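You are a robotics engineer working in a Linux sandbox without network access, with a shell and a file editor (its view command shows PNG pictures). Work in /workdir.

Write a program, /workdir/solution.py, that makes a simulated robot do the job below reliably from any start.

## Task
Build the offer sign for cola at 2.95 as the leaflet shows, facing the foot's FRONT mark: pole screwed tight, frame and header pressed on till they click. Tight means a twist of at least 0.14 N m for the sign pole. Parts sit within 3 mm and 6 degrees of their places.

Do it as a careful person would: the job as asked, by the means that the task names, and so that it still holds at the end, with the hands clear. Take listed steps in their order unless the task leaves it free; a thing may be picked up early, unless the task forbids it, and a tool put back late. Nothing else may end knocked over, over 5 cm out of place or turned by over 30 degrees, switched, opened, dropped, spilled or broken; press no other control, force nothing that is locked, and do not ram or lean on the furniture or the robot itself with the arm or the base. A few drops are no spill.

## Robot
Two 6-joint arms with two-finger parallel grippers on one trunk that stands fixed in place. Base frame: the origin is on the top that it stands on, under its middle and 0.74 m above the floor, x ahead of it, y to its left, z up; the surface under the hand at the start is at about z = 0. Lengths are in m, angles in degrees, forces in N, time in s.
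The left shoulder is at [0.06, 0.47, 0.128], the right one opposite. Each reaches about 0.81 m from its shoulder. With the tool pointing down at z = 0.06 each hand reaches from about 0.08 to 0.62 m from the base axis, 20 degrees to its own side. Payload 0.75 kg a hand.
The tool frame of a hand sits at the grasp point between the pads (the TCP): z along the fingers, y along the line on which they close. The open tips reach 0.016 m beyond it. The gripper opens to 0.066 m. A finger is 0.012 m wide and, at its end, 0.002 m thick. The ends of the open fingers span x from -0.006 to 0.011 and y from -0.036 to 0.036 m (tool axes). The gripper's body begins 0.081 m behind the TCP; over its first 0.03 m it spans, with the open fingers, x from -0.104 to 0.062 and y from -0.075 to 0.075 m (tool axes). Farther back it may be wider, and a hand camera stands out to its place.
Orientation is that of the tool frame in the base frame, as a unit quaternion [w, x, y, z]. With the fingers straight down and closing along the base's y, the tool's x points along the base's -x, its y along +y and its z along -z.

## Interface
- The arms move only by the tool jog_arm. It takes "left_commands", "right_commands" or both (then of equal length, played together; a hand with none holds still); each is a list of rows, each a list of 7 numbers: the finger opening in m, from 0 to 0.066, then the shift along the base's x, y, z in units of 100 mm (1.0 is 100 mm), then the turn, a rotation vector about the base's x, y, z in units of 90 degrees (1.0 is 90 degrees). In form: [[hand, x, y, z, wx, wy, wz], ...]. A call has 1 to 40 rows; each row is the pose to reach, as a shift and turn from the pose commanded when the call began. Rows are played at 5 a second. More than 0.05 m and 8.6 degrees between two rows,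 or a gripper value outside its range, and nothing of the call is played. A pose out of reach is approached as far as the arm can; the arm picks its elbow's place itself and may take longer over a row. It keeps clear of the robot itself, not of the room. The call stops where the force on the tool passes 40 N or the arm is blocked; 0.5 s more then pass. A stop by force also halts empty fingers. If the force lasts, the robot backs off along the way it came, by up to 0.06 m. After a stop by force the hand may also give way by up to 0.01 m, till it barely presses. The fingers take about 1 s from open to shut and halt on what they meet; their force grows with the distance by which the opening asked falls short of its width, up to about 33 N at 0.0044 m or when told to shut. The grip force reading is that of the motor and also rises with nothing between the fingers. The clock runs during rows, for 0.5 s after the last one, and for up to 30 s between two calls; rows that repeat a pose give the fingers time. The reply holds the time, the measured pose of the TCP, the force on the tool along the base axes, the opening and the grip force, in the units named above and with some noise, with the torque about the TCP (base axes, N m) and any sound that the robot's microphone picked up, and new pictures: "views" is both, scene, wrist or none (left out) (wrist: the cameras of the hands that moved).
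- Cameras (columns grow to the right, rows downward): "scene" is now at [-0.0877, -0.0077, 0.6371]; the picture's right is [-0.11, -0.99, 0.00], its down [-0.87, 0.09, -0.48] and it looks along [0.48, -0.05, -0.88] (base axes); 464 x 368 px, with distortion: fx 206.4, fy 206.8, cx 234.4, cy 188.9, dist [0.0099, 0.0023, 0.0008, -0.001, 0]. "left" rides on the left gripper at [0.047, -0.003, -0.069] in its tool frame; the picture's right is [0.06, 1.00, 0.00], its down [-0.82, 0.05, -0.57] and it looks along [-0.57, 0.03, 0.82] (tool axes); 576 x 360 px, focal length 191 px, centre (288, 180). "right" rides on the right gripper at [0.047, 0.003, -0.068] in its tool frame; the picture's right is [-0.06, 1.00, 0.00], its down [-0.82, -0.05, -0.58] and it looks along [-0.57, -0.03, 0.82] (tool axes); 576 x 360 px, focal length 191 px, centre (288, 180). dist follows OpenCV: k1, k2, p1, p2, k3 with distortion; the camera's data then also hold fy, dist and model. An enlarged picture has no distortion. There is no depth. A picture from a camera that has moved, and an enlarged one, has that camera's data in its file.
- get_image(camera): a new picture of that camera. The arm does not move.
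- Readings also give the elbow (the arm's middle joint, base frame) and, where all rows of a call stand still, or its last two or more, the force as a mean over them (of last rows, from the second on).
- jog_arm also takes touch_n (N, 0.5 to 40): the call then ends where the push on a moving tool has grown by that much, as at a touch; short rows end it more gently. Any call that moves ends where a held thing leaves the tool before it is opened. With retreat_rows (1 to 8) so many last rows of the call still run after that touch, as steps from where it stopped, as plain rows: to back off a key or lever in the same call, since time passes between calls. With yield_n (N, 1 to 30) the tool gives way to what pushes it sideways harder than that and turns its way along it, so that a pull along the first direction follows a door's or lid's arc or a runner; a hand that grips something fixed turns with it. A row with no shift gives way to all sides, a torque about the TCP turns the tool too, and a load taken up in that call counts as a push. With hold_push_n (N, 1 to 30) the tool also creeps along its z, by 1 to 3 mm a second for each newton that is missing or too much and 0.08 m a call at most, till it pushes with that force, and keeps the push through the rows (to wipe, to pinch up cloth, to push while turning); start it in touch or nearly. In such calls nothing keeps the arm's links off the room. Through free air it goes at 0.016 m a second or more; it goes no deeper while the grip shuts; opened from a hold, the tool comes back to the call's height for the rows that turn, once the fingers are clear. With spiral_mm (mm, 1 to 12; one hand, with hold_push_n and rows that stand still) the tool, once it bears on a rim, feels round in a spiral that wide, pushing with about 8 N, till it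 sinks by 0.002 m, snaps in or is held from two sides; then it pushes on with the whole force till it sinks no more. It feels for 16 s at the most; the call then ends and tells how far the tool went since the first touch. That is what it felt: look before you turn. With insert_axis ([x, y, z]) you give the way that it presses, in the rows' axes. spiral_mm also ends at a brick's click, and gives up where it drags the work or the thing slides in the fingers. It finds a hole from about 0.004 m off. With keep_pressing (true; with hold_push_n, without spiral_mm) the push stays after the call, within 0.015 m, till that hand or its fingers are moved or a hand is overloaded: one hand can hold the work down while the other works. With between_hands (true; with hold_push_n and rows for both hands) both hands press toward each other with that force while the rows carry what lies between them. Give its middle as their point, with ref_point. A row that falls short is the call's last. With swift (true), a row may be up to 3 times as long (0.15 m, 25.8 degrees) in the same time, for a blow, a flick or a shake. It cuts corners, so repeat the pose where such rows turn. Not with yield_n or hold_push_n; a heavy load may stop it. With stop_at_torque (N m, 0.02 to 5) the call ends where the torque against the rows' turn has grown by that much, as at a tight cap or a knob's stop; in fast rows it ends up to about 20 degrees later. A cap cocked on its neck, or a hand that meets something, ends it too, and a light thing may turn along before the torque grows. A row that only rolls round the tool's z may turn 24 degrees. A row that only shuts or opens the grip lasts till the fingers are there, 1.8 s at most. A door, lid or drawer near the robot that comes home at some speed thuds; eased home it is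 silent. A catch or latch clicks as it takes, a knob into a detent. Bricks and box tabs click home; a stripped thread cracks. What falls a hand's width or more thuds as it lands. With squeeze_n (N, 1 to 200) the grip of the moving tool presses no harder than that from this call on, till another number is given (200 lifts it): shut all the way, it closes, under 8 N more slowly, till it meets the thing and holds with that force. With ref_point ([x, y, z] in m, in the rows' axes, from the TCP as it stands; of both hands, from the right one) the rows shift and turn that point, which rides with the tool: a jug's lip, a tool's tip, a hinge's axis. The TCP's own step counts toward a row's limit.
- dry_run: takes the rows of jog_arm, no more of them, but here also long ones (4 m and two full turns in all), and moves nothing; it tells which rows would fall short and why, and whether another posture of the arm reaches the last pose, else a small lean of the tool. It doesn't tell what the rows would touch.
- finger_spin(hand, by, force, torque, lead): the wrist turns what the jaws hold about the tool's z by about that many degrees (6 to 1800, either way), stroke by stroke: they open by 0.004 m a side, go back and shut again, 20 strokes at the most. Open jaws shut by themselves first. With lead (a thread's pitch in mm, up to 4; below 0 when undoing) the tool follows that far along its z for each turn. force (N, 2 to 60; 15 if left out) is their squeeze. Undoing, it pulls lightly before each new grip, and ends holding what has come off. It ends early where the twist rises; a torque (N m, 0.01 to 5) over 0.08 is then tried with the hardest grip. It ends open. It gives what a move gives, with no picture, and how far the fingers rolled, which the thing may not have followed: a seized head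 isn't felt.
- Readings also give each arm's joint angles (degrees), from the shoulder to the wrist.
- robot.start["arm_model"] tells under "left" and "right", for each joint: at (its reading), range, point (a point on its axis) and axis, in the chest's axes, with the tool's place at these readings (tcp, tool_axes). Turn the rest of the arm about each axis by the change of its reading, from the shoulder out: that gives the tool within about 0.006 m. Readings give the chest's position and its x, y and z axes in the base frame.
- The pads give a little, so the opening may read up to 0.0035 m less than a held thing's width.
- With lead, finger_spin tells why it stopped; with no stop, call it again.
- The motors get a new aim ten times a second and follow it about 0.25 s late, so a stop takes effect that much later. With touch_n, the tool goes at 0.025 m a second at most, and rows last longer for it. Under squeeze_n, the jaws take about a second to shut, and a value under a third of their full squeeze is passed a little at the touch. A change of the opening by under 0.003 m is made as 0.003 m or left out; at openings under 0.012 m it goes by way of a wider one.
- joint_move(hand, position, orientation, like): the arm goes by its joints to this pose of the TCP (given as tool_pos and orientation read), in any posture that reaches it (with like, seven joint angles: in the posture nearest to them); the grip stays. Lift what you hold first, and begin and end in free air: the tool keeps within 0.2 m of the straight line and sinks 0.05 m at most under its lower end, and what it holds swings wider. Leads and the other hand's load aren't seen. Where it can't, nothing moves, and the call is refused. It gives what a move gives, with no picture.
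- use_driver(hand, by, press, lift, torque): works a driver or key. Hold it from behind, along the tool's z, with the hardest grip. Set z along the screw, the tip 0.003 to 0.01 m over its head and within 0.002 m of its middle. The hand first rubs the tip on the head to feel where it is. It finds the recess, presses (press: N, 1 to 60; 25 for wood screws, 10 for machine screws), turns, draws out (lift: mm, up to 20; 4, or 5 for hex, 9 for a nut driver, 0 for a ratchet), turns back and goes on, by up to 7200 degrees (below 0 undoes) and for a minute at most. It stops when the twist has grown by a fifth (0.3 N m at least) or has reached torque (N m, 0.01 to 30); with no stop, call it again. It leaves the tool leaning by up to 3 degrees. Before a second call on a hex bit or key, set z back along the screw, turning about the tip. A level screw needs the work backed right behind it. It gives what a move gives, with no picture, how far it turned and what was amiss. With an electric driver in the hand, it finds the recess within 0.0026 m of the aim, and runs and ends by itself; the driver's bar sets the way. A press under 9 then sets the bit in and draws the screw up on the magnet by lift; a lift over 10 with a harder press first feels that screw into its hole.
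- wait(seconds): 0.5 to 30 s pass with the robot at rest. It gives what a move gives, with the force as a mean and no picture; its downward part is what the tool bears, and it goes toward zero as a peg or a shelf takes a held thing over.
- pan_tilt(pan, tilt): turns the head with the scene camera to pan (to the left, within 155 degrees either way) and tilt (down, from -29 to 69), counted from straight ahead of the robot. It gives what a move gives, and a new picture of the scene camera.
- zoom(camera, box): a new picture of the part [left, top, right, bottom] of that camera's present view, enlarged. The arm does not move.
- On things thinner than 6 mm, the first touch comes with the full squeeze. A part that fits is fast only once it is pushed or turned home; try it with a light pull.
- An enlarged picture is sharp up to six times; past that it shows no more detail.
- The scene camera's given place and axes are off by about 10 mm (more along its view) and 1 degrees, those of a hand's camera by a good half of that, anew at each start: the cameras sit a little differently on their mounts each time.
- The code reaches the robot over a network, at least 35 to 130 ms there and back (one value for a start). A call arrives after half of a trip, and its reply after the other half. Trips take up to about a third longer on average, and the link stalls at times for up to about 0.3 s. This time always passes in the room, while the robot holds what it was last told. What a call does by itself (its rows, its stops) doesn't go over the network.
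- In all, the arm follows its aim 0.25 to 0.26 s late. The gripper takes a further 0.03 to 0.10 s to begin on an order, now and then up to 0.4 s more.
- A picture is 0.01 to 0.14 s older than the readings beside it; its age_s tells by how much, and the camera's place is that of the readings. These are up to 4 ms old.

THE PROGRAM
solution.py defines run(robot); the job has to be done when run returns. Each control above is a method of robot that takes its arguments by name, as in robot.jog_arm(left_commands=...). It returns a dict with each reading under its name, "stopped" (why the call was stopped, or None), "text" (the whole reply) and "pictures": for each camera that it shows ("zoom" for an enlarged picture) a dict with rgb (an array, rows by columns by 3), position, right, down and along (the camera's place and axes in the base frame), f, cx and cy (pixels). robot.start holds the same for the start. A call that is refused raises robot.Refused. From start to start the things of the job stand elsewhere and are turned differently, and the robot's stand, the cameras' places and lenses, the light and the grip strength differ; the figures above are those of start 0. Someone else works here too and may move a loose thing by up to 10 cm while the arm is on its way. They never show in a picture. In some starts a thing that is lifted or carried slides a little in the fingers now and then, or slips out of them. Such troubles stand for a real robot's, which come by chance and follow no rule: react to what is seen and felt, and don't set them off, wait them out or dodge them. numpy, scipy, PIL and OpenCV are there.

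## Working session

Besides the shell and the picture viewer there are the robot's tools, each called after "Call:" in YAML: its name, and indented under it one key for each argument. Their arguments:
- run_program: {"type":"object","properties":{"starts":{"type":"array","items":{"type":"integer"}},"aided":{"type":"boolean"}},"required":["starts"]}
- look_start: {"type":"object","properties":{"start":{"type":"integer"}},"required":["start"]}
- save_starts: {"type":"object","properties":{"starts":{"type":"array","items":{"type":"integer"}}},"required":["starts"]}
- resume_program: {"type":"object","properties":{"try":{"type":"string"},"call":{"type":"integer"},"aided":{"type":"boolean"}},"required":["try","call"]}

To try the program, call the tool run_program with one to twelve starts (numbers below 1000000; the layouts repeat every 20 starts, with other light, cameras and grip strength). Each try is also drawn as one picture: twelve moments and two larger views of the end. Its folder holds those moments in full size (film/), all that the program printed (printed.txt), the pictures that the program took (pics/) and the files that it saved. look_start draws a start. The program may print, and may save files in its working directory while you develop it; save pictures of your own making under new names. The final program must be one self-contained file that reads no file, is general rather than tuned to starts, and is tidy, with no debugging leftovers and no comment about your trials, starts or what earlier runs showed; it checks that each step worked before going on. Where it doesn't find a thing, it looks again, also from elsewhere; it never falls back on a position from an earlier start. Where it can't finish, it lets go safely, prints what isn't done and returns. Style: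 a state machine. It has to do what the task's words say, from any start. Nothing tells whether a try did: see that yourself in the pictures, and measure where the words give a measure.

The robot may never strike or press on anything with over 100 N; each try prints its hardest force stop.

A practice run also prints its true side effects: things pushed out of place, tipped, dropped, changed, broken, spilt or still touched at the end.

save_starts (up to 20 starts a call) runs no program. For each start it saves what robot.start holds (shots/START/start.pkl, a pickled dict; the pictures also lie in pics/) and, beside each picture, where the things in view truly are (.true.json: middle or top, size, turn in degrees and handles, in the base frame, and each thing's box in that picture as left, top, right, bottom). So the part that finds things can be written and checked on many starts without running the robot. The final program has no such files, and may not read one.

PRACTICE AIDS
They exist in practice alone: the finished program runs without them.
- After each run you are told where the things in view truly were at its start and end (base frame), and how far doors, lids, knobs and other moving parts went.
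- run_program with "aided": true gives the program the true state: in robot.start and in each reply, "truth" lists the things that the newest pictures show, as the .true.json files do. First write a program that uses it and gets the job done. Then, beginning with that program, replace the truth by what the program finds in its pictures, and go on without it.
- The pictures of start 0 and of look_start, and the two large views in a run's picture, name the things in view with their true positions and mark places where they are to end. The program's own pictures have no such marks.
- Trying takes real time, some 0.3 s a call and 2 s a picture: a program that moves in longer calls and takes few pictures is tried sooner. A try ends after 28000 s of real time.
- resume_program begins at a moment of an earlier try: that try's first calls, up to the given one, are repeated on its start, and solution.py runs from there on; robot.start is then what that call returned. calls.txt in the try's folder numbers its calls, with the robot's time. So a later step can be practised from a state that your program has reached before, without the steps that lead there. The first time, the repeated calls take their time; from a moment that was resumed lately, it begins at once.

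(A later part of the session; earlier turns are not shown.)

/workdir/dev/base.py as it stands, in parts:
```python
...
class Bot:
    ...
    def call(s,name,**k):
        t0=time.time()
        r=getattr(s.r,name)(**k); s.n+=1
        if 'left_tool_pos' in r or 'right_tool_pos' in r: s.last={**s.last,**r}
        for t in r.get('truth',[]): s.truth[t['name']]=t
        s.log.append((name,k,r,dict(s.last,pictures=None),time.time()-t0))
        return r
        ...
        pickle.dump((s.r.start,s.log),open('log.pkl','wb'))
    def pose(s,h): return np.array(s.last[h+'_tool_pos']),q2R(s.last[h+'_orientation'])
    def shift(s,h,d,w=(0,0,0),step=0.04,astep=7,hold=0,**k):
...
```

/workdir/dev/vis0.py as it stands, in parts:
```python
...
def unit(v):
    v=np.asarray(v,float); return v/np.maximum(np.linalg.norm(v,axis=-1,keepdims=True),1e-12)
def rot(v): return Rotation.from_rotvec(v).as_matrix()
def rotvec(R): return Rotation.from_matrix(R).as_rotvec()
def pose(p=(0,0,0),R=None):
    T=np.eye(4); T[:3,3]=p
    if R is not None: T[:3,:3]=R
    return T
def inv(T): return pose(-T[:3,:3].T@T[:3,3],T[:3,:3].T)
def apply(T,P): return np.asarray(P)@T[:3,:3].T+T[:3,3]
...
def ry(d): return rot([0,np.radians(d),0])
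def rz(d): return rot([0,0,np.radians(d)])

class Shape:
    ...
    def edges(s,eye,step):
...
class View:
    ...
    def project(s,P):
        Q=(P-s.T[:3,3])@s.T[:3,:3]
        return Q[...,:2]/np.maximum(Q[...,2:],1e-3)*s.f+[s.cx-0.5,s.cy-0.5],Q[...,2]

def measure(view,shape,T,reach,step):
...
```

Call:
run_program:
  starts: [0,3,11]
  aided: true

```text
start 0: the program ran to its end; ended at 192 s after 172 calls; force stops 0; side effects: none; picture: runs/005_start0/film.png
truly, at the start (base frame, m): sign foot middle [0.262, -0.074, 0.016], turned 81.0 degrees; cola tile middle [0.312, -0.307, 0.043], turned -126.0 degrees; number two tile middle [0.214, -0.35, 0.043], turned -126.0 degrees; number nine tile middle [0.182, -0.3, 0.043], turned -126.0 degrees; number five tile middle [0.274, -0.265, 0.043], turned -126.0 degrees; sign pole middle [0.2, 0.124, 0.013], turned 146.0 degrees; price frame middle [0.327, 0.174, 0.008], turned -105.0 degrees; sign header middle [0.423, 0.104, 0.008], turned 91.0 degrees; tea tile middle [0.265, -0.372, 0.043], turned -126.0 degrees; number seven tile middle [0.244, -0.307, 0.043], turned -126.0 degrees; number three tile middle [0.216, -0.251, 0.043], turned -126.0 degrees; tile holder middle [0.244, -0.307, 0.011], turned -126.0 degrees; leaflet middle [0.615, -0.093, 0.133], turned -96.0 degrees
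truly, at the end (base frame, m): sign foot middle [0.262, -0.074, 0.016], turned 81.0 degrees; cola tile middle [0.312, -0.307, 0.043], turned -126.0 degrees; number two tile middle [0.214, -0.35, 0.043], turned -126.0 degrees; number nine tile middle [0.182, -0.3, 0.043], turned -126.0 degrees; number five tile middle [0.274, -0.265, 0.043], turned -126.0 degrees; sign pole middle [0.2, 0.124, 0.013], turned 146.0 degrees; price frame middle [0.327, 0.174, 0.008], turned -105.0 degrees; sign header middle [0.423, 0.104, 0.008], turned 91.0 degrees; number three tile middle [0.216, -0.251, 0.043], turned -126.0 degrees; number seven tile middle [0.244, -0.307, 0.043], turned -126.0 degrees; tile holder middle [0.244, -0.307, 0.011], turned -126.0 degrees; tea tile middle [0.265, -0.372, 0.043], turned -126.0 degrees; leaflet middle [0.615, -0.093, 0.133], turned -96.0 degrees
 0.0531 5.0355] [ 0.7113 -0.0616 -0.8392] None t 147.5 real 1.5
goto right err [-2.2167 -0.7711  6.1658] [-1.127   1.1986  0.0716] None t 153.2 real 3.3
goto right err [-0.5468 -2.8399 -5.4214] [-0.8294 -0.3727  0.3476] None t 156.4 real 2.0
goto right err [-1.3394  2.4928  0.2863] [0.0873 0.2308 0.7398] None t 159.3 real 1.9
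goto right err [ 2.385  -1.9767  0.5621] [-0.8711 -0.3939 -0.4034] None t 162.1 real 1.8
goto right err [-1.9646  3.0127 -0.0639] [-0.4066 -0.4963 -0.0551] None t 165.0 real 1.9
goto right err [ 4.3  2.2 -5.3] [-1.9479  0.1146  0.3437] None t 168.7 real 2.0
goto right err [-2.6993 -0.9    10.9926] [ 0.6875 -0.6875 -0.1146] None t 170.2 real 1.1
(0, 0, 0) moved [-0.1 -0.1 -0.3] [0.0001 0.1146 0.0007] tot [-2.7993 -1.     10.6926] [-0.5, 1.4, 1.2]
(0, 0, 0) moved [ 0.1 -0.1 -0.3] [-0.1146  0.0001 -0.0006] tot [-2.6993 -1.1    10.3926] [0.5, 0.5, 2.1]
(1, 0, 0) moved [ 0.9 -0.6 -0.3] [ 0.0011  0.0011 -0.2292] tot [-1.7993 -1.7    10.0926] [-0.1, 0.6, 2.4]
(1, 0, 0) moved [-0.1 -0.1 -0.3] [0. 0. 0.] tot [-1.8993 -1.8     9.7926] [-0.6, 1.8, 1.2]
(1, 0, 0) moved [ 0.7 -0.4 -0.9] [-0.1148  0.1144  0.1146] tot [-1.1993 -2.2     8.8926] [-0.3, -0.4, 1.8]
(-1, 0, 0) moved [ 0.   0.  -0.3] [ 0.0005  0.0005 -0.1146] tot [-1.1993 -2.2     8.5926] [-0.1, 0.5, 1.0]
(-1, 0, 0) moved [ 0.1  0.1 -0.2] [0. 0. 0.] tot [-1.0993 -2.1     8.3926] [0.6, 2.2, 1.5]
(-1, 0, 0) moved [-0.5 -0.8 -1.8] [-0.1142  0.1149  0.    ] tot [-1.5993 -2.9     6.5926] [2.5, 1.6, 1.2]
(0, 1, 0) moved [-0.1 -0.1 -0.1] [0. 0. 0.] tot [-1.6993 -3.      6.4926] [0.2, 0.3, 0.0]
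(0, 1, 0) moved [ 0.   0.1 -0.1] [0. 0. 0.] tot [-1.6993 -2.9     6.3926] [-1.5, -2.0, -1.0]
(0, 1, 0) moved [ 0.   0.1 -0.8] [-0.1149 -0.      0.1142] tot [-1.6993 -2.8     5.5926] [-1.7, -3.7, -1.6]
(0, -1, 0) moved [0.  0.1 0. ] [0. 0. 0.] tot [-1.6993 -2.7     5.5926] [-1.4, -2.4, -0.5]
(0, -1, 0) moved [0.  0.1 0. ] [0. 0. 0.] tot [-1.6993 -2.6     5.5926] [1.0, -1.1, 0.7]
(0, -1, 0) moved [-0.1 -0.1 -0.1] [0. 0. 0.] tot [-1.7993 -2.7     5.4926] [0.1, 1.8, 0.7]
(0, 0, 1) moved [ 0.   0.  -0.1] [0. 0. 0.] tot [-1.7993 -2.7     5.3926] [0.8, 1.5, 0.4]
(0, 0, 1) moved [-0.1 -0.2  0. ] [0. 0. 0.] tot [-1.8993 -2.9     5.3926] [0.0, 0.7, 0.2]
(0, 0, -1) moved [0. 0. 0.] [0. 0. 0.] tot [-1.8993 -2.9     5.3926] [0.9, 1.8, 0.5]
(0, 0, -1) moved [ 0.   0.1 -0.1] [0. 0. 0.] tot [-1.8993 -2.8     5.2926] [1.2, 2.8, 1.7]
(0, 0, -1) moved [ 0.   0.1 -0.9] [0. 0. 0.] tot [-1.8993 -2.7     4.3926] [1.4, 1.7, 1.4]

start 3: the program ran to its end; ended at 193 s after 172 calls; force stops 0; side effects: none; picture: runs/005_start3/film.png
truly, at the start (base frame, m): sign foot middle [0.263, -0.104, 0.016], turned -92.0 degrees; cola tile middle [0.373, -0.271, 0.043], turned -66.0 degrees; number two tile middle [0.359, -0.377, 0.043], turned -66.0 degrees; number nine tile middle [0.3, -0.379, 0.043], turned -66.0 degrees; number five tile middle [0.318, -0.282, 0.043], turned -66.0 degrees; sign pole middle [0.118, -0.047, 0.013], turned 48.0 degrees; price frame middle [0.275, 0.15, 0.042], turned -90.0 degrees; sign header middle [0.407, 0.133, 0.008], turned -100.0 degrees; number three tile middle [0.276, -0.324, 0.043], turned -66.0 degrees; number seven tile middle [0.338, -0.33, 0.043], turned -66.0 degrees; tea tile middle [0.405, -0.344, 0.043], turned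 -66.0 degrees; tile holder middle [0.338, -0.33, 0.011], turned -66.0 degrees; leaflet middle [0.595, -0.153, 0.133], turned -90.0 degrees
truly, at the end (base frame, m): sign foot middle [0.263, -0.104, 0.016], turned -92.0 degrees; cola tile middle [0.373, -0.271, 0.043], turned -66.0 degrees; number two tile middle [0.359, -0.377, 0.043], turned -66.0 degrees; number nine tile middle [0.3, -0.379, 0.043], turned -66.0 degrees; number five tile middle [0.318, -0.282, 0.043], turned -66.0 degrees; sign pole middle [0.118, -0.047, 0.013], turned 48.0 degrees; price frame middle [0.275, 0.15, 0.042], turned -90.0 degrees; sign header middle [0.407, 0.133, 0.008], turned -100.0 degrees; number three tile middle [0.276, -0.324, 0.043], turned -66.0 degrees; number seven tile middle [0.338, -0.33, 0.043], turned -66.0 degrees; tile holder middle [0.338, -0.33, 0.011], turned -66.0 degrees; tea tile middle [0.405, -0.344, 0.043], turned -66.0 degrees; leaflet middle [0.595, -0.153, 0.133], turned -90.0 degrees
 t 149.2 real 1.8
goto right err [ 0.485   0.3233 -0.0379] [-0.4113 -0.5879 -0.2496] None t 151.9 real 1.7
goto right err [-1.3646  0.4127 -0.7639] [-0.4496 -0.0116  0.0556] None t 154.8 real 1.9
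goto right err [ 3.1743  1.3956 -4.0971] [-0.444   0.1617 -0.2201] None t 156.6 real 1.3
goto right err [-2.5351 -1.4777  1.8996] [-1.6162 -0.3543  0.0762] None t 160.5 real 2.4
goto right err [2.4035 2.9269 0.9051] [-0.9774  1.7965  0.4967] None t 165.4 real 2.9
goto right err [-2.3 -3.3  2. ] [-2.0624  0.5729  0.9166] None t 170.9 real 2.9
goto right err [2.0007 0.4    3.8926] [ 0.4584  0.     -0.4584] None t 172.3 real 1.1
(0, 0, 0) moved [ 0.  -0.1 -0.3] [0. 0. 0.] tot [2.0007 0.3    3.5926] [-0.2, 0.0, 1.3]
(0, 0, 0) moved [-0.1 -0.1 -0.2] [0. 0. 0.] tot [1.9007 0.2    3.3926] [0.0, -0.2, 1.8]
(1, 0, 0) moved [ 0.   0.1 -0.3] [-0.1146 -0.      0.1146] tot [1.9007 0.3    3.0926] [-0.8, -0.2, 1.6]
(1, 0, 0) moved [ 0.3 -0.1 -0.4] [0.0003 0.1146 0.0003] tot [2.2007 0.2    2.6926] [-1.6, -0.7, 1.6]
(1, 0, 0) moved [ 0.2  0.1 -1.6] [-0.2288  0.1153  0.0006] tot [2.4007 0.3    1.0926] [-1.7, -2.4, -0.4]
(-1, 0, 0) moved [0. 0. 0.] [0. 0. 0.] tot [2.4007 0.3    1.0926] [-0.4, -2.3, 1.0]
(-1, 0, 0) moved [ 0.2  0.2 -0.2] [ 0.1142 -0.1149 -0.0003] tot [2.6007 0.5    0.8926] [0.2, 0.1, 0.6]
(-1, 0, 0) moved [-0.2  0.2 -0.2] [-0.0001  0.0002 -0.1146] tot [2.4007 0.7    0.6926] [0.1, 1.2, 1.6]
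(0, 1, 0) moved [ 0.  -0.2  0. ] [0. 0. 0.] tot [2.4007 0.5    0.6926] [1.2, 1.1, 1.4]
(0, 1, 0) moved [-0.1  0.  -0.1] [0. 0. 0.] tot [2.3007 0.5    0.5926] [-0.2, -2.5, -0.1]
(0, 1, 0) moved [-1.4  1.8 -1.5] [-0.2286  0.1153  0.115 ] tot [ 0.9007  2.3    -0.9074] [-2.9, -2.4, -1.3]
(0, -1, 0) moved [0.  0.1 0. ] [ 0.1146 -0.0003 -0.0002] tot [ 0.9007  2.4    -0.9074] [-0.5, -1.0, 0.3]
(0, -1, 0) moved [ 0.  -0.1 -0.1] [-0.1146  0.0003  0.0002] tot [ 0.9007  2.3    -1.0074] [1.4, 1.6, 0.8]
(0, -1, 0) moved [-0.3 -0.5 -0.3] [ 0.0003  0.1146 -0.    ] tot [ 0.6007  1.8    -1.3074] [1.2, 2.6, 1.7]
(0, 0, 1) moved [-0.1 -0.1  0. ] [-0.1146  0.0003  0.0003] tot [ 0.5007  1.7    -1.3074] [1.1, 2.6, 0.3]
(0, 0, 1) moved [-0.1 -0.2 -0.1] [0. 0. 0.] tot [ 0.4007  1.5    -1.4074] [-0.3, 2.4, 0.4]
(0, 0, -1) moved [ 0.2 -0.4 -0.1] [0. 0. 0.] tot [ 0.6007  1.1    -1.5074] [-0.8, -1.0, -0.4]
(0, 0, -1) moved [0. 0. 0.] [-0.0003 -0.0001 -0.1146] tot [ 0.6007  1.1    -1.5074] [-0.8, -0.4, -0.5]
(0, 0, -1) moved [0.3 0.3 0. ] [ 0.1149 -0.0003  0.1142] tot [ 0.9007  1.4    -1.5074] [0.3, 0.6, 0.8]

start 11: the program ran to its end; ended at 211 s after 172 calls; force stops 0; side effects: none; picture: runs/005_start11/film.png
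truly, at the start (base frame, m): sign foot middle [0.322, -0.021, 0.016], turned -115.0 degrees; cola tile middle [0.388, -0.25, 0.043], turned -98.0 degrees; number two tile middle [0.32, -0.333, 0.043], turned -98.0 degrees; number nine tile middle [0.269, -0.304, 0.043], turned -98.0 degrees; number five tile middle [0.335, -0.23, 0.043], turned -98.0 degrees; sign pole middle [0.286, 0.137, 0.013], turned 125.0 degrees; price frame middle [0.269, 0.279, 0.008], turned 98.0 degrees; sign header middle [0.424, 0.214, 0.019], turned -83.0 degrees; number three tile middle [0.277, -0.244, 0.043], turned -98.0 degrees; number seven tile middle [0.328, -0.282, 0.043], turned -98.0 degrees; tile holder middle [0.328, -0.282, 0.011], turned -98.0 degrees; tea tile middle [0.376, -0.329, 0.043], turned -98.0 degrees; leaflet middle [0.604, -0.091, 0.133], turned -90.0 degrees
truly, at the end (base frame, m): sign foot middle [0.322, -0.021, 0.016], turned -115.0 degrees; cola tile middle [0.388, -0.25, 0.043], turned -98.0 degrees; number two tile middle [0.32, -0.333, 0.043], turned -98.0 degrees; number nine tile middle [0.269, -0.304, 0.043], turned -98.0 degrees; number five tile middle [0.335, -0.23, 0.043], turned -98.0 degrees; sign pole middle [0.286, 0.137, 0.013], turned 125.0 degrees; price frame middle [0.269, 0.279, 0.008], turned 98.0 degrees; sign header middle [0.424, 0.214, 0.019], turned -83.0 degrees; number three tile middle [0.277, -0.244, 0.043], turned -98.0 degrees; leaflet middle [0.604, -0.091, 0.133], turned -90.0 degrees; number seven tile middle [0.328, -0.282, 0.043], turned -98.0 degrees; tile holder middle [0.328, -0.282, 0.011], turned -98.0 degrees; tea tile middle [0.376, -0.329, 0.043], turned -98.0 degrees
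.6614  2.665  -0.2369] None t 167.5 real 2.8
goto right err [-0.2632  1.5508  5.3992] [-1.9935 -0.6922 -1.3791] None t 171.6 real 2.5
goto right err [0.7315 1.265  4.5797] [-0.5931 -0.7648  1.1777] None t 174.6 real 1.8
goto right err [ -0.1429   0.4132 -14.56  ] [-1.3864  1.9251 -0.5227] None t 177.9 real 1.9
goto right err [ 0.9973 -0.9391  7.2134] [-0.8859  3.065   0.9184] None t 181.9 real 2.3
goto right err [-0.8712 -0.7824  4.3814] [-0.7956 -1.5529 -0.0629] None t 184.7 real 1.7
goto right err [ 1.8  4.3 -1.3] [-0.5729 -0.4584  0.1146] None t 186.7 real 1.0
goto right err [ 0.8007 -6.2     1.8926] [ 0.2292 -0.3438 -0.6875] None t 188.4 real 1.2
(0, 0, 0) moved [0.1 0.1 0.1] [0. 0. 0.] tot [ 0.9007 -6.1     1.9926] [-4.0, -6.5, -2.5]
(0, 0, 0) moved [0.  0.1 0.1] [0. 0. 0.] tot [ 0.9007 -6.      2.0926] [-3.3, -6.3, -1.7]
(1, 0, 0) moved [0.1 0.1 0. ] [0. 0. 0.] tot [ 1.0007 -5.9     2.0926] [-4.4, -4.7, -1.3]
(1, 0, 0) moved [0.1 0.5 0.2] [0. 0. 0.] tot [ 1.1007 -5.4     2.2926] [-4.2, -5.7, -2.2]
(1, 0, 0) moved [-0.1 -0.1  1. ] [0. 0. 0.] tot [ 1.0007 -5.5     3.2926] [-4.8, -6.5, -2.4]
(-1, 0, 0) moved [0.  0.1 0. ] [0. 0. 0.] tot [ 1.0007 -5.4     3.2926] [-1.8, -2.9, -0.7]
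(-1, 0, 0) moved [ 0.   0.  -0.1] [0. 0. 0.] tot [ 1.0007 -5.4     3.1926] [0.9, -0.2, 1.5]
(-1, 0, 0) moved [-0.1  0.  -0.1] [0. 0. 0.] tot [ 0.9007 -5.4     3.0926] [0.2, -0.4, -0.2]
(0, 1, 0) moved [-1.1  0.7 -0.1] [-0.0003 -0.0002  0.1146] tot [-0.1993 -4.7     2.9926] [-1.3, -3.1, -1.0]
(0, 1, 0) moved [-1.4  1.1 -0.2] [-0.0003 -0.0002  0.1146] tot [-1.5993 -3.6     2.7926] [-4.2, -6.0, -2.0]
(0, 1, 0) moved [0.4 1.1 0.9] [-0.1146  0.0005 -0.0003] tot [-1.1993 -2.5     3.6926] [-3.8, -7.2, -1.7]
(0, -1, 0) moved [0. 0. 0.] [ 0.1146 -0.0005  0.0003] tot [-1.1993 -2.5     3.6926] [-1.1, -1.0, 0.2]
(0, -1, 0) moved [ 0.   0.  -0.3] [0. 0. 0.] tot [-1.1993 -2.5     3.3926] [2.8, 2.6, 3.2]
(0, -1, 0) moved [-0.8 -1.1 -3.8] [-0.3429  0.2306 -0.0006] tot [-1.9993 -3.6    -0.4074] [3.4, 4.5, 2.3]
(0, 0, 1) moved [ 0.  -0.1 -0.1] [0. 0. 0.] tot [-1.9993 -3.7    -0.5074] [0.4, 1.5, 0.3]
(0, 0, 1) moved [-0.3 -0.5  0.5] [-0.2287  0.1155 -0.0003] tot [-2.2993 -4.2    -0.0074] [-2.5, -4.2, -2.3]
(0, 0, -1) moved [0.  0.  0.2] [0. 0. 0.] tot [-2.2993 -4.2     0.1926] [1.0, 2.8, 1.1]
(0, 0, -1) moved [0.4 0.5 0. ] [ 0.1141 -0.115   0.0003] tot [-1.8993 -3.7     0.1926] [0.9, 1.0, 0.4]
(0, 0, -1) moved [0.1 0.1 0. ] [ 0.1146 -0.0005  0.0001] tot [-1.7993 -3.6     0.1926] [0.1, 2.0, 1.3]
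```

```bash
cd /workdir/dev; cat > vis1.py <<'EOF'
from vis0 import *
def offset(T,T0):
    return np.r_[T[:3,3]-T0[:3,3],rotvec(T[:3,:3]@T0[:3,:3].T)]
def moved(T,x): return pose(T[:3,3]+x[:3],rot(x[3:])@T[:3,:3])
def refine(views,shape,T,T0,info,reaches,step):
    for reach in reaches:
        ms=[m for m in(measure(v,shape,T,reach,step) for v in views) if m]
        if not ms: return T,0,0,None
        J=[];r=[];w=[];sc=[]
        for m in ms:
            v=m['view'];Pw=apply(T,m['P']);Q=(Pw-v.T[:3,3])@v.T[:3,:3]
            gw=np.c_[m['n'],-(m['n']*Q[:,:2]).sum(1)/Q[:,2]]*(v.f/Q[:,2:])@v.T[:3,:3].T
            J.append(np.c_[gw,np.cross(Pw-T[:3,3],gw)]);r.append(m['off']);w.append(m['w']/(1+(0.3*m['px'])**2+(0.0002*v.f/m['z'])**2));sc.append(m['px']*0.6)
        J,r,w,sc=map(np.concatenate,(J,r,w,sc))
        e=offset(T,T0);x=np.zeros(6)
        for it in range(8):
            ww=w/(1+((r-J@x)/(sc*(2 if it<2 else 1)))**2)**2
            H=J.T@(J*ww[:,None])
            x=np.linalg.solve(H+info,J.T@(ww*r)-info@e)
        T=moved(T,x)
    w0=np.concatenate([m['w'] for m in ms]);outer=np.concatenate([m['kind']>=2 for m in ms])
    good=w0/(1+((r-J@x)/sc)**4)
    return T,good[outer].sum()/max(outer.sum(),1),good.sum(),H
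def coarse(view,shape,T0,cov,step,n=3000,keep=6):
    P,D,O,kind,tag=shape.edges(apply(inv(T0),view.T[:3,3]),step)
    k=kind>=2; P,D,O,kind=P[k],D[k],O[k],kind[k]
    uv,z=view.project(apply(T0,P)); t=unit(view.project(apply(T0,P+D*1e-4))[0]-uv); nn=np.c_[-t[:,1],t[:,0]]
    nn*=np.sign((nn*(view.project(apply(T0,P+O*1e-4))[0]-uv)).sum(1))[:,None]
    X=np.random.default_rng(0).multivariate_normal(np.zeros(6),cov,n)
    Pr=P@T0[:3,:3].T
    Pw=np.einsum('kij,nj->kni',rot(X[:,3:]),Pr)+(T0[:3,3]+X[:,:3])[:,None]
    U,Z=view.project(Pw); H,W=view.mask.shape
    u,v=np.clip(U[...,0],0,W-1).astype(int),np.clip(U[...,1],0,H-1).astype(int)
    seen=(view.mask[v,u]>0)&(u>0)&(u<W-1)&(v>0)&(v<H-1)
    spread=np.median(np.linalg.norm(U-uv,axis=2)); rad=int(np.clip(spread/8,1,6))
    score=np.zeros(U.shape[:2],np.float32); b=np.round(np.arctan2(nn[:,1],nn[:,0])/(np.pi/6)).astype(int)%12
    for kd in np.unique(kind):
        signed=kd==3 or shape.tint is not None
        ch=view.img@np.array(shape.tint if kd==2 and signed else(1/3,)*3,np.float32)
        gy,gx=np.gradient(ch); mag=np.hypot(gx,gy)+1e-6
        for i in np.unique(b[kind==kd]):
            c=-(gx*np.cos(i*np.pi/6)+gy*np.sin(i*np.pi/6))/mag
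            resp=(((c if signed else np.abs(c))>0.92)*mag**2/(mag**2+25)).astype(np.float32)
            resp=cv2.GaussianBlur(cv2.dilate(resp,np.ones((rad,rad))),(0,0),rad)
            k=(b==i)&(kind==kd); score[:,k]=resp[v[:,k],u[:,k]]
    total=np.where(seen,score,0.15).mean(1)
    return [moved(T0,X[i]) for i in np.argsort(-total)[:keep]]
def locate(views,shape,T0,sig,step=0.002):
    cov=np.diag(np.array(sig,float)**2); info=np.linalg.inv(cov)
    c=[refine(views[:1],shape,T,T0,info,(0.004,0.003,0.002,0.001),step*2) for T in coarse(views[0],shape,T0,cov,step*2)]
    T=max(c,key=lambda a:a[1])[0]
    return refine(views,shape,T,T0,info,(0.002,0.001,0.0007,0.0005,0.0003),step)
FOOT=Shape([(-80,80,-50,50,0,12,2)],[(16.5,12,16),(3.9,16,29)],[(-31.5,31.5,-44.9,-28.2,12.1)],tint=(-.33,-.33,-.33))
def finger_mask(v,hand,last,margin=0.002):
    from scipy.spatial.transform import Rotation
    q=last[hand+'_orientation']; Tt=pose(last[hand+'_tool_pos'],Rotation.from_quat([*q[1:],q[0]]).as_matrix()); w=last[hand+'_width']/2
    for s in(-1,1):
        P=np.array([(x,s*(w+y),z) for z,xs,ys in((0.024,(-0.012,0.014),(-0.008,0.010)),(-0.045,(-0.04,0.04),(-0.008,0.03))) for x in xs for y in ys])
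        uv,z=v.project(apply(Tt,P))
        cv2.fillConvexPoly(v.mask,cv2.convexHull(np.clip(uv,-1e4,1e4).astype(np.int32)),0)
EOF
cat > g3.py <<'EOF'
from geo import *
from vis1 import *
for run in sys.argv[1:]:
    st,log=pickle.load(open(f'/workdir/runs/{run}/log.pkl','rb'))
    f=[t for t in st['truth'] if t['name']=='sign foot'][0]
    T0=pose([*f['centre'][:2],0],rz(f['yaw']))
    out=[];wide=None;Tp=None
    for i,(name,k,r,last,dt) in enumerate(log):
        if name=='jog_arm':
            h='left' if 'left_commands' in k else 'right'
            wide=r['pictures'].get(h) if 'pictures' in r else None
        if name=='zoom':
            vs=[View(p) for p in(wide,r['pictures']['zoom']) if p]
            for v in vs: finger_mask(v,h,last)
            if wide: T,q,n,H=locate(vs,FOOT,T0,[.01,.01,.01,.04,.04,.04])
            else: T,q,n,H=refine(vs,FOOT,Tp,T0,np.eye(6),(0.002,0.001,0.0005,0.0003),0.001)
            Tp=T
            C=T0@inv(T)@vs[-1].T
            out.append(dict(h=h,C=C,Cr=vs[-1].T,last={k:v for k,v in last.items() if k.startswith(h)},q=q,wide=bool(wide),H=H,T=T))
    pickle.dump((T0,out),open(f'/workdir/dev/err_{run}.pkl','wb'))
    if run==sys.argv[1]:
      for o in out[:42]:
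        x=offset(o['C'],o['Cr']);R=o['Cr'][:3,:3]
        print(o['h'],'%.2f'%o['q'],np.round(np.array(o['last'][o['h']+'_joint angles'])[[0,1,3,4,5,6]]),np.round(x[:3]*1000,1),np.round(np.degrees(x[3:]),1),'cam',np.round(np.degrees(R.T@x[3:]),1))
EOF
time python3 g3.py 005_start0 005_start3 005_start11
```

```text
left 0.91 [60. 30. 72. 21. 54. 36.] [-1.8  1.8  7. ] [0.4 1.2 1.3] cam [ 0.4  1.2 -1.2]
left 0.81 [50. 30. 56. 25. 80.  6.] [1.6 9.7 3. ] [-0.3  1.5  1.4] cam [ 0.2  0.3 -2. ]
left 0.86 [ 78.  15.  94. -19.  42.  10.] [-1.3  5.5  6.9] [-0.8  1.2  1.6] cam [-0.1  1.  -1.9]
left 0.92 [ 69.  12.  92. -13.  48.  98.] [-1.9  2.6  7.4] [-0.9  0.6  1.7] cam [-0.   1.  -1.8]
left 0.94 [ 73.   9.  95. -19.  40. 147.] [-3.7  1.1  7.2] [-0.6  0.1  1.9] cam [-0.5  0.4 -1.8]
left 0.83 [60.  4. 92.  7. 65. 44.] [-1.7  4.   7.9] [0.1 0.7 1.8] cam [ 0.1  1.2 -1.4]
left 0.82 [57.  9. 84. 10. 62. -4.] [-1.1  6.8  5.4] [-0.2  1.2  1.6] cam [ 0.3  0.9 -1.8]
left 0.94 [61. 34. 51.  9. 85. 82.] [ 1.5 -0.3  7.7] [0.7 0.8 2. ] cam [-0.   1.8 -1.4]
left 0.95 [ 81.  28.  74. -32.  49.  -8.] [-6.9  0.3  7.1] [-0.2 -0.1  2.4] cam [ 1.1  1.9 -0.9]
left 0.90 [ 75.  17.  78. -15.  63.  78.] [-3.4  3.3  6.4] [-1.   0.1  1.9] cam [-0.5  0.9 -1.9]
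left 0.80 [53. 20. 74. 15. 68.  5.] [0.  5.  5.8] [0.2 1.3 1.5] cam [ 0.5  0.9 -1.7]
left 0.91 [66. 20. 71.  6. 67. 43.] [-4.1  2.   7.6] [0.3 0.3 1.8] cam [-0.3  1.4 -1.2]
left 0.94 [73. 29. 60. -4. 68. 89.] [-5.4  2.   7. ] [-0.3 -0.2  2.1] cam [-0.9  0.8 -1.7]
left 0.80 [57. 17. 81. 12. 65. 12.] [-1.2  4.8  5.9] [0.  0.9 1.6] cam [ 0.3  0.9 -1.6]
left 0.93 [69. 23. 78. -2. 62. 81.] [-3.7  0.8  7.3] [-0.2 -0.1  2. ] cam [-0.6  1.1 -1.6]
left 0.85 [ 63.  11.  85.   3.  54. -27.] [-0.2  8.3  4.6] [-0.5  1.4  1.6] cam [-0.1  0.9 -2. ]
left 0.93 [61. 15. 83.  6. 58. 72.] [-0.8  4.1  6.5] [-0.4  0.9  1.6] cam [ 0.2  1.  -1.6]
left 0.92 [ 83.  31.  57. -25.  90.  90.] [-4.   1.7  6.9] [-1.4 -0.6  2.2] cam [-0.5  1.2 -2.4]
left 0.93 [ 79.  28.  68. -28.  72. 139.] [-0.3  0.4 10.3] [-1.2  0.3  2.1] cam [ 0.1  1.4 -2. ]
left 0.92 [56. 44. 34. 18. 90. 70.] [2.1 0.5 6.8] [1.  1.2 1.8] cam [ 0.2  1.9 -1.4]
left 0.90 [ 78.  44.  36. -13.  95. 104.] [-2.8  2.6  8.2] [-1.  -0.4  2.3] cam [-0.2  0.9 -2.3]
left 0.91 [63. 26. 65. 11. 69. 10.] [-0.5  5.4  6.8] [0.  1.1 1.6] cam [ 0.3  0.9 -1.7]
left 0.92 [ 66.  53.  18.  -0. 108.  66.] [-1.   0.4  7.8] [0.3 0.1 2.4] cam [ 0.   1.7 -1.8]
left 0.92 [ 66.  53.  18.  -0. 108.  66.] [-0.9  0.4  7.8] [0.3 0.1 2.4] cam [ 0.   1.7 -1.8]
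left 0.92 [ 66.  54.  16.  -0. 110.  66.] [-1.   0.3  7.7] [0.4 0.1 2.4] cam [ 0.   1.7 -1.8]
left 0.92 [ 66.  54.  17.  -0. 109.  66.] [-0.8  0.4  7.7] [0.3 0.  2.5] cam [ 0.   1.7 -1.8]
left 0.92 [ 66.  54.  16.  -0. 109.  66.] [-0.7  0.2  7.8] [0.4 0.1 2.5] cam [ 0.   1.8 -1.8]
left 0.92 [ 66.  54.  16.  -0. 109.  66.] [-0.6  0.2  7.7] [0.4 0.1 2.5] cam [ 0.   1.8 -1.8]
left 0.92 [ 66.  54.  16.  -0. 109.  66.] [-0.9  0.2  7.5] [0.3 0.1 2.5] cam [ 0.   1.7 -1.8]
left 0.92 [ 66.  54.  16.  -0. 109.  66.] [-0.9  0.2  7.5] [0.4 0.1 2.5] cam [ 0.   1.7 -1.8]
left 0.92 [ 66.  54.  18.  -0. 108.  66.] [-0.7  0.4  7.6] [0.3 0.  2.4] cam [ 0.   1.7 -1.8]
left 0.92 [ 66.  53.  22.  -0. 106.  66.] [-0.6  0.3  7.7] [ 0.3 -0.   2.4] cam [ 0.   1.6 -1.8]
left 0.93 [ 66.  52.  24.  -0. 106.  66.] [-0.4  0.1  7.7] [0.3 0.  2.4] cam [ 0.   1.7 -1.8]
left 0.92 [ 66.  52.  24.  -0. 106.  66.] [-0.5  0.1  7.8] [ 0.4 -0.   2.4] cam [ 0.   1.7 -1.8]
left 0.93 [ 66.  52.  19.  -0. 108.  66.] [-0.9  0.2  7.7] [0.3 0.1 2.4] cam [ 0.   1.7 -1.8]
left 0.92 [ 66.  54.  17.  -0. 109.  66.] [-0.6  0.3  7.7] [0.3 0.1 2.5] cam [ 0.1  1.7 -1.8]
left 0.92 [ 66.  54.  16.  -0. 109.  66.] [-0.8  0.4  7.5] [0.3 0.1 2.5] cam [ 0.   1.7 -1.8]
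left 0.92 [ 66.  54.  20.  -0. 108.  66.] [-0.6  0.3  7.7] [0.4 0.  2.4] cam [ 0.   1.7 -1.8]
left 0.93 [ 66.  54.  17.  -0. 109.  66.] [-0.8  0.4  7.6] [0.3 0.1 2.4] cam [ 0.   1.7 -1.8]
left 0.92 [ 66.  54.  18.  -0. 108.  66.] [-0.7  0.3  7.7] [0.4 0.1 2.4] cam [ 0.1  1.7 -1.8]
left 0.92 [ 66.  54.  18.  -0. 108.  66.] [-0.8  0.1  7.7] [0.4 0.  2.5] cam [ 0.   1.7 -1.8]
right 0.94 [ 63.  18.  57. -17. 102. 116.] [ 6.4  4.2 -2. ] [-0.5  0.1  1.9] cam [-0.   1.2 -1.6]
real	0m22.742s
user	0m21.704s
sys	0m1.096s
```

```bash
cd /workdir/dev; cat > g4.py <<'EOF'
from geo import *
from vis1 import *
L1,L2,L3=0.30594,0.3,0.2
def chain(h,q):
    sg=1 if h=='right' else -1
    q=np.array(q)*[sg,1,1,sg,1,sg]
    T=pose([0.06,-0.47*sg,0.128],rz(q[0])); F=[T]
    T=T@pose(R=ry(q[1]));F.append(T)
    T=T@pose([0.06,0,0.3],ry(q[2]));F.append(T)
    T=T@pose([0,0,0.2],rz(q[3]));F.append(T)
    T=T@pose([0,0,0.1],ry(q[4]));F.append(T)
    T=T@pose([0,0,0.105],rz(q[5]));F.append(T)
    F.append(T@pose([0,0,0.095]))
    return F
AX=[2,1,1,2,1,2]
def tool(last,h):
    q=last[h+'_orientation']; return pose(last[h+'_tool_pos'],Rotation.from_quat([*q[1:],q[0]]).as_matrix())
def feats(h,q):
    F=chain(h,q)
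    ax=np.array([F[i][:3,AX[i]] for i in range(6)]);pt=np.array([F[i][:3,3] for i in range(6)])
    m=[(2,0.4,(F[1][:3,3]+F[2][:3,3])/2,1),(2,0.6,(F[2][:3,3]+F[4][:3,3])/2,2),(2,0.7,apply(F[6],[-0.01,0,-0.11]),5)]
    tau=np.array([sum(ax[j]@np.cross(c-pt[j],[0,0,-9.8*mm]) for _,mm,c,k in m if k>=j) for j in range(6)])
    return F,ax,pt,tau
if __name__=='__main__':
  for run in sys.argv[1:]:
    T0,out=pickle.load(open(f'err_{run}.pkl','rb'))
    for h in('left','right'):
        O=[o for o in out if o['h']==h and o['wide'] and o['q']>0.6]
        rows={k:[] for k in('off','eye','grav','foot','back','base','gain')};y=[];fk=[];qp=None
        for o in O:
            q=np.array(o['last'][h+'_joint angles'])[[0,1,3,4,5,6]]
            F,ax,pt,tau=feats(h,q);fk.append(offset(tool(o['last'],h),F[6]))
            c=o['Cr'][:3,3];R=o['Cr'][:3,:3]
            J=np.c_[np.cross(ax,c-pt),ax].T
            rows['off'].append(J);rows['grav'].append((J*tau)[:,1:5])
            sg=1 if h=='right' else -1
            rows['back'].append(J*(np.sign(q-qp)*[sg,1,1,sg,1,sg] if qp is not None else 0));qp=q
            rows['gain'].append(J*np.radians(q))
            rows['eye'].append(np.kron(np.eye(2),R))
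            S=np.eye(6);S[:3,3:]=np.cross(np.eye(3),c-T0[:3,3]).T
            rows['foot'].append(S[:,[0,1,5]]);rows['base'].append(S[:,[2,3,4]])
            y.append(offset(o['C'],o['Cr']))
        print(run,h,len(O),'FK diff mean',np.mean(fk,0)*1000,'sd',np.std(fk,0)*1000)
        W=np.tile([1,1,1,.2,.2,.2],len(O));y=np.concatenate(y)
        PR=dict(off=.03,eye=np.array([.005]*3+[.01]*3),grav=.02,foot=np.array([.0004,.0004,.006]),back=.01,base=np.array([.003,.01,.01]),gain=.02)
        for keys in(['off','eye','foot'],['off','eye','foot','grav'],['off','eye','foot','grav','back'],['off','eye','foot','grav','base'],['off','eye','foot','grav','gain']):
            A=np.hstack([np.vstack(rows[k]) for k in keys]);pr=np.concatenate([np.ones(rows[k][0].shape[1])*PR[k] for k in keys])
            x=np.linalg.solve((A*W[:,None]).T@(A*W[:,None])/.0005**2+np.diag(1/pr**2),(A*W[:,None]).T@(y*W)/.0005**2)
            r=(y-A@x).reshape(-1,6)
            print('  ',keys[3:],'rms mm',r[:,:3].std(0)*1000,'deg',np.degrees(r[:,3:].std(0)))
            if keys[-1] in('grav','back'): print('      off',np.degrees(x[:6]).round(1),'eye',(x[6:9]*1000).round(1),np.degrees(x[9:12]).round(1),'rest',np.degrees(x[15:]).round(2))
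EOF
python3 g4.py 005_start0 005_start3 005_start11
```

```text
005_start0 left 22 FK diff mean [-0.188  0.486  0.538 -0.189 -0.198  0.722] sd [0.326 0.23  0.319 0.984 1.062 1.719]
   [] rms mm [1.716 2.048 1.259] deg [0.364 0.41  0.174]
   ['grav'] rms mm [1.715 2.053 1.198] deg [0.356 0.396 0.181]
      off [-0.  -0.1 -3.4  0.5  0.8 -2.4] eye [ 1.5  2.6 -7. ] [ 0.1 -0.2 -0.2] rest [ 0.05  0.93 -0.34 -1.02]
   ['grav', 'back'] rms mm [1.377 1.848 1.143] deg [0.321 0.369 0.284]
      off [-0.  -0.4 -2.7  0.4  0.7 -2.2] eye [ 1.   2.1 -6.1] [ 0.1 -0.2 -0.3] rest [ 0.07  0.78 -0.01 -0.53  0.18 -0.01 -0.07  0.18  0.02  0.15]
   ['grav', 'base'] rms mm [1.579 1.953 0.846] deg [0.345 0.35  0.146]
   ['grav', 'gain'] rms mm [1.488 1.66  1.227] deg [0.332 0.39  0.266]
005_start0 right 22 FK diff mean [-0.162 -0.337  0.352 -0.268  0.44  -0.676] sd [0.248 0.222 0.282 1.233 1.223 1.091]
   [] rms mm [2.608 2.289 1.785] deg [0.521 0.618 0.231]
   ['grav'] rms mm [2.605 2.316 1.63 ] deg [0.531 0.587 0.253]
      off [ 0.1  0.6  2.   0.3 -0.3 -1.6] eye [2.3 2.6 2.6] [0.1 0.9 0.2] rest [ 0.   -0.91 -0.69  0.32]
   ['grav', 'back'] rms mm [2.395 2.323 1.641] deg [0.52  0.569 0.295]
      off [ 0.1  0.3  2.4  0.3 -0.2 -1.6] eye [2.3 1.9 3.6] [0.1 0.9 0.2] rest [ 0.03 -1.   -0.45  1.04  0.17  0.02  0.02  0.12  0.07  0.  ]
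   ['grav', 'base'] rms mm [2.484 2.284 1.632] deg [0.515 0.553 0.242]
   ['grav', 'gain'] rms mm [2.431 2.212 1.614] deg [0.555 0.585 0.306]
005_start3 left 22 FK diff mean [-0.155  0.517  0.387  0.02   0.219  1.104] sd [0.386 0.192 0.312 1.144 1.074 1.087]
   [] rms mm [2.978 1.829 4.012] deg [0.564 0.687 0.243]
   ['grav'] rms mm [2.981 1.762 3.939] deg [0.513 0.659 0.282]
      off [-0.3 -0.6 -2.   1.8  0.6 -1.9] eye [-0.5  4.5  7.5] [-0.1 -0.1 -0.4] rest [ 0.19  0.67 -1.25 -0.88]
   ['grav', 'back'] rms mm [2.901 1.745 3.575] deg [0.523 0.573 0.324]
      off [-0.3 -0.2 -2.   1.7  0.6 -1.7] eye [-0.2  3.7  8.7] [-0.1 -0.  -0.4] rest [ 0.09  0.68 -0.68 -0.11  0.17  0.25  0.29  0.25  0.04  0.07]
   ['grav', 'base'] rms mm [2.919 1.898 3.746] deg [0.506 0.644 0.252]
   ['grav', 'gain'] rms mm [2.945 1.704 3.891] deg [0.517 0.662 0.279]
005_start3 right 22 FK diff mean [-0.275 -0.373  0.423 -0.141  0.111 -0.32 ] sd [0.236 0.216 0.314 1.388 1.218 1.041]
   [] rms mm [2.82  3.044 3.187] deg [0.61  0.776 0.248]
   ['grav'] rms mm [2.831 3.047 3.064] deg [0.627 0.758 0.261]
      off [ 1.2  0.4  3.3  0.1 -3.3  1.2] eye [ 5.5 -4.2 -3.2] [-0.6  0.1  0.4] rest [-0.04 -1.02 -0.42  0.46]
   ['grav', 'back'] rms mm [2.494 3.058 3.03 ] deg [0.632 0.75  0.324]
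      off [ 1.2  0.   3.7  0.1 -3.1  1.3] eye [ 5.4 -5.  -2.1] [-0.7  0.1  0.4] rest [-0.02 -1.12 -0.34  0.88  0.21  0.03  0.02  0.01  0.1  -0.16]
   ['grav', 'base'] rms mm [2.658 2.997 3.139] deg [0.631 0.718 0.204]
   ['grav', 'gain'] rms mm [2.632 2.823 2.968] deg [0.615 0.753 0.38 ]
005_start11 left 22 FK diff mean [-0.207  0.482  0.358 -0.146  0.091  1.147] sd [0.285 0.227 0.302 1.302 0.902 0.975]
   [] rms mm [1.776 2.603 2.121] deg [0.638 0.45  0.243]
   ['grav'] rms mm [1.654 2.679 1.615] deg [0.64  0.447 0.227]
      off [ 0.1 -0.3  6.9  1.8  1.1 -2.2] eye [ 1.8 -2.6 10.7] [ 0.7  0.2 -0.2] rest [-0.08 -1.96 -0.21  2.25]
   ['grav', 'back'] rms mm [1.629 2.56  1.539] deg [0.62  0.442 0.275]
      off [ 0.1 -0.6  7.5  1.8  1.1 -2.2] eye [ 1.6 -3.4 11.8] [ 0.6  0.2 -0.2] rest [-0.04 -2.13  0.22  2.71  0.12 -0.01  0.06  0.1   0.04  0.05]
   ['grav', 'base'] rms mm [1.561 2.687 1.511] deg [0.607 0.441 0.166]
   ['grav', 'gain'] rms mm [1.79  2.231 1.557] deg [0.624 0.438 0.276]
005_start11 right 22 FK diff mean [-0.285 -0.385  0.385 -0.025 -0.342 -0.666] sd [0.258 0.202 0.351 1.331 1.241 1.321]
   [] rms mm [1.635 3.219 1.115] deg [0.693 0.362 0.224]
   ['grav'] rms mm [1.68  3.152 0.911] deg [0.708 0.38  0.214]
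      off [ 0.5  0.2  1.7  1.4 -1.5 -2.5] eye [-6.9  7.   1.3] [ 0.1  0.2 -0.3] rest [ 0.02 -0.75  0.15  0.48]
   ['grav', 'back'] rms mm [1.718 3.119 0.778] deg [0.695 0.387 0.222]
      off [ 0.5  0.3  1.2  1.4 -1.4 -2.5] eye [-6.9  6.6  1.8] [ 0.1  0.1 -0.3] rest [-0.02 -0.61  0.14  0.4   0.04  0.12  0.1   0.01  0.05  0.01]
   ['grav', 'base'] rms mm [1.548 3.074 0.933] deg [0.685 0.402 0.213]
   ['grav', 'gain'] rms mm [1.589 2.893 0.935] deg [0.681 0.368 0.244]
```

```bash
cd /workdir/dev; cat > g5.py <<'EOF'
from g4 import *
for run in sys.argv[1:]:
    T0,out=pickle.load(open(f'err_{run}.pkl','rb'))
    for h in('left','right'):
        O=[o for o in out if o['h']==h and o['wide'] and o['q']>0.6]
        rows={k:[] for k in('off','eye','grav','foot','back','base','gain')};y=[];qp=None
        for o in O:
            q=np.array(o['last'][h+'_joint angles'])[[0,1,3,4,5,6]]
            F,ax,pt,tau=feats(h,q)
            c=o['T'][:3,3];R=o['Cr'][:3,:3]
            J=np.c_[np.cross(ax,c-pt),ax].T
            rows['off'].append(J);rows['grav'].append((J*tau)[:,1:5])
            sg=1 if h=='right' else -1
            rows['back'].append(J*(np.sign(q-qp)*[sg,1,1,sg,1,sg] if qp is not None else 0));qp=q
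            rows['gain'].append(J*np.radians(q))
            S=np.eye(6);S[:3,3:]=np.cross(np.eye(3),c-o['Cr'][:3,3]).T
            rows['eye'].append(S@np.kron(np.eye(2),R))
            rows['foot'].append(np.eye(6)[:,[0,1,5]]);rows['base'].append(np.eye(6)[:,[2,3,4]])
            y.append(offset(T0,o['T']))
        print(run,h,len(O))
        W=np.tile([1,1,1,.1,.1,.2],len(O));y=np.concatenate(y)
        PR=dict(off=.03,eye=np.array([.005]*3+[.01]*3),grav=.02,foot=np.array([.0004,.0004,.006]),back=.01,base=np.array([.003,.01,.01]),gain=.02)
        for keys in(['off','eye','foot'],['off','eye','foot','grav'],['off','eye','foot','grav','back'],['off','eye','foot','grav','base'],['off','eye','foot','grav','gain']):
            A=np.hstack([np.vstack(rows[k]) for k in keys]);pr=np.concatenate([np.ones(rows[k][0].shape[1])*PR[k] for k in keys])
            x=np.linalg.solve((A*W[:,None]).T@(A*W[:,None])/.0005**2+np.diag(1/pr**2),(A*W[:,None]).T@(y*W)/.0005**2)
            r=(y-A@x).reshape(-1,6)
            print('  ',keys[3:],'rms mm',r[:,:3].std(0)*1000,'deg',np.degrees(r[:,3:].std(0)))
            if keys[-1] in('back',): print('      off',np.degrees(x[:6]).round(1),'eye',(x[6:9]*1000).round(1),np.degrees(x[9:12]).round(1),'rest',np.degrees(x[15:]).round(2))
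            if keys[-1]=='back' and run==sys.argv[1] and h=='right':
                for o,rr in zip(O,r): 
                    R=o['Cr'][:3,:3];d=R.T@(o['T'][:3,3]-o['Cr'][:3,3])
                    print((d*1000).round(0),(R.T@rr[:3]*1000).round(1),np.degrees(R.T@rr[3:]).round(2),'world',np.degrees(rr[3:]).round(2))
EOF
python3 g5.py  005_start3 005_start0 005_start11
```

```text
005_start3 left 22
   [] rms mm [1.297 1.55  3.208] deg [0.558 0.692 0.187]
   ['grav'] rms mm [1.323 1.421 2.944] deg [0.581 0.735 0.21 ]
   ['grav', 'back'] rms mm [1.402 1.463 2.664] deg [0.582 0.711 0.214]
      off [-0.3 -1.3 -0.4  1.8  0.6 -2. ] eye [-0.4  2.  12. ] [ 0.  -0.  -0.4] rest [ 0.14  0.35  0.2   0.29 -0.03  0.16  0.17  0.02  0.03 -0.  ]
   ['grav', 'base'] rms mm [1.281 1.388 2.917] deg [0.626 0.761 0.201]
   ['grav', 'gain'] rms mm [1.334 1.427 2.885] deg [0.589 0.745 0.206]
005_start3 right 22
   [] rms mm [1.318 1.041 2.388] deg [0.595 0.786 0.207]
   ['grav'] rms mm [1.255 0.999 2.308] deg [0.609 0.77  0.202]
   ['grav', 'back'] rms mm [1.22  0.951 2.31 ] deg [0.622 0.774 0.196]
      off [ 1.2 -0.2  3.4  0.1 -2.8  1.3] eye [ 5.9 -5.  -2.8] [-0.7  0.   0.3] rest [ 0.05 -1.08  0.09  0.64  0.02  0.    0.04 -0.07  0.04 -0.04]
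[-60. -84. 186.] [ 1.8  1.9 -3. ] [0.61 0.17 0.02] world [ 0.63 -0.11  0.02]
[  39. -136.  145.] [ 0.3 -1.4  4.5] [ 0.59 -0.59 -0.45] world [ 0.56  0.7  -0.3 ]
[ 33. -97. 198.] [-0.4  0.7 -0.3] [-0.71 -0.02  0.19] world [ 0.51 -0.53  0.08]
[ -39. -159.  208.] [-0.3  0.6  0.3] [ 1.1  -0.07 -0.04] world [ 1.09  0.01 -0.14]
[ -0. -67. 204.] [-0.2  0.2 -0.5] [-0.03  1.07  0.73] world [ 0.75 -1.05 -0.02]
[ -59. -134.  203.] [0.  0.  0.2] [0.11 0.43 0.18] world [ 0.47 -0.05  0.05]
[ -40. -160.  287.] [-0.2 -0.3 -0.1] [-0.49 -0.03 -0.22] world [ 0.34 -0.41  0.05]
[  -1. -208.  192.] [-1.   2.8 -5. ] [0.71 0.92 0.76] world [ 0.5   1.28 -0.2 ]
[ -41. -160.  151.] [ 0.8 -0.1  1. ] [ 0.27 -1.59 -1.01] world [-1.87 -0.24 -0.24]
[-74. -82. 197.] [ 0.4 -0.   0.6] [-0.24  0.17  0.02] world [ 0.27 -0.12 -0.01]
[-54. -95. 156.] [-1.3 -0.7 -0.3] [-0.54  0.39  0.04] world [ 0.67 -0.05 -0.05]
[   1. -148.  281.] [ 0.4 -0.6 -0.3] [-0.29 -0.73 -0.14] world [ 0.3  -0.74 -0.01]
[ -16. -112.  175.] [ 0.5 -0.5 -0.6] [-0.93  0.26  0.25] world [0.95 0.28 0.11]
[  17. -158.  292.] [-1.5  1.8 -2.6] [-0.07  0.36 -0.04] world [0.22 0.08 0.29]
[  52. -113.  157.] [-0.8 -0.8 -0. ] [0.45 1.1  0.96] world [-0.59 -1.4  -0.13]
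[  67. -115.  180.] [-1.1 -0.  -1.1] [-0.45 -0.12 -0.19] world [0.31 0.37 0.13]
[  41. -109.  278.] [ 0.2 -0.6  1.7] [1.9  0.27 0.41] world [-0.07 -1.96 -0.06]
[  37. -119.  176.] [-0.3  0.  -0.4] [-1.16 -0.81 -0.32] world [ 1.15  0.74 -0.48]
[  37. -161.  187.] [ 1.1 -3.6  7.4] [-0.19  1.5   0.57] world [0.03 1.54 0.48]
[ -49. -103.  151.] [-0.2  0.3 -0.4] [-0.72 -0.25 -0.56] world [ 0.94 -0.07  0.12]
[ -38. -200.  262.] [ 0.2  0.6 -0.8] [-0.12  0.4   0.19] world [0.45 0.1  0.02]
[  -0. -169.  268.] [ 1.6 -0.3 -0.4] [-0.17 -0.04 -0.12] world [0.15 0.1  0.11]
   ['grav', 'base'] rms mm [1.298 1.002 2.198] deg [0.648 0.735 0.203]
   ['grav', 'gain'] rms mm [1.045 0.926 2.236] deg [0.607 0.76  0.231]
005_start0 left 22
   [] rms mm [0.31  0.557 0.437] deg [0.41  0.396 0.115]
   ['grav'] rms mm [0.281 0.509 0.401] deg [0.419 0.427 0.108]
   ['grav', 'back'] rms mm [0.272 0.462 0.396] deg [0.417 0.428 0.113]
      off [-0.2 -0.4 -0.2  0.7  0.8 -2.3] eye [ 1.3  1.9 -3.9] [ 0.2 -0.2 -0.4] rest [ 0.01 -0.03  0.56  0.34  0.01  0.01  0.   -0.01  0.03 -0.01]
   ['grav', 'base'] rms mm [0.271 0.543 0.353] deg [0.374 0.386 0.109]
   ['grav', 'gain'] rms mm [0.251 0.345 0.46 ] deg [0.409 0.421 0.112]
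005_start0 right 22
   [] rms mm [0.475 0.742 0.942] deg [0.533 0.627 0.203]
   ['grav'] rms mm [0.407 0.757 0.854] deg [0.532 0.616 0.205]
   ['grav', 'back'] rms mm [0.411 0.756 0.858] deg [0.529 0.614 0.207]
      off [ 0.3  0.7  0.4  0.  -0.1 -1.8] eye [2.1 1.7 2.3] [-0.1  0.8  0.3] rest [-0.04 -0.38 -0.35 -0.01  0.01 -0.    0.01  0.01  0.01 -0.01]
   ['grav', 'base'] rms mm [0.394 0.706 0.857] deg [0.526 0.586 0.195]
   ['grav', 'gain'] rms mm [0.358 0.721 0.869] deg [0.541 0.62  0.205]
005_start11 left 22
   [] rms mm [0.863 0.555 0.837] deg [0.674 0.414 0.204]
   ['grav'] rms mm [0.837 0.486 0.693] deg [0.661 0.42  0.181]
   ['grav', 'back'] rms mm [0.834 0.499 0.645] deg [0.658 0.435 0.171]
      off [ 0.3 -0.3  2.1  1.5  1.6 -2. ] eye [ 2.1 -3.2 10.4] [ 0.5  0.1 -0.2] rest [-0.07 -0.48  0.24  1.26 -0.01  0.    0.03 -0.03  0.02 -0.05]
   ['grav', 'base'] rms mm [0.68  0.459 0.629] deg [0.626 0.417 0.177]
   ['grav', 'gain'] rms mm [0.692 0.463 0.72 ] deg [0.67  0.429 0.16 ]
005_start11 right 22
   [] rms mm [0.723 0.611 0.879] deg [0.681 0.374 0.232]
   ['grav'] rms mm [0.762 0.557 0.677] deg [0.709 0.396 0.224]
   ['grav', 'back'] rms mm [0.68  0.619 0.604] deg [0.703 0.387 0.214]
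      off [ 0.4 -0.4  1.2  1.5 -1.4 -2.9] eye [-6.9  6.5  2.1] [ 0.   0.2 -0.2] rest [ 0.07 -0.48  0.45  0.32  0.08  0.05  0.03  0.06  0.01 -0.04]
   ['grav', 'base'] rms mm [0.727 0.58  0.641] deg [0.703 0.384 0.229]
   ['grav', 'gain'] rms mm [0.576 0.494 0.659] deg [0.696 0.391 0.233]
```

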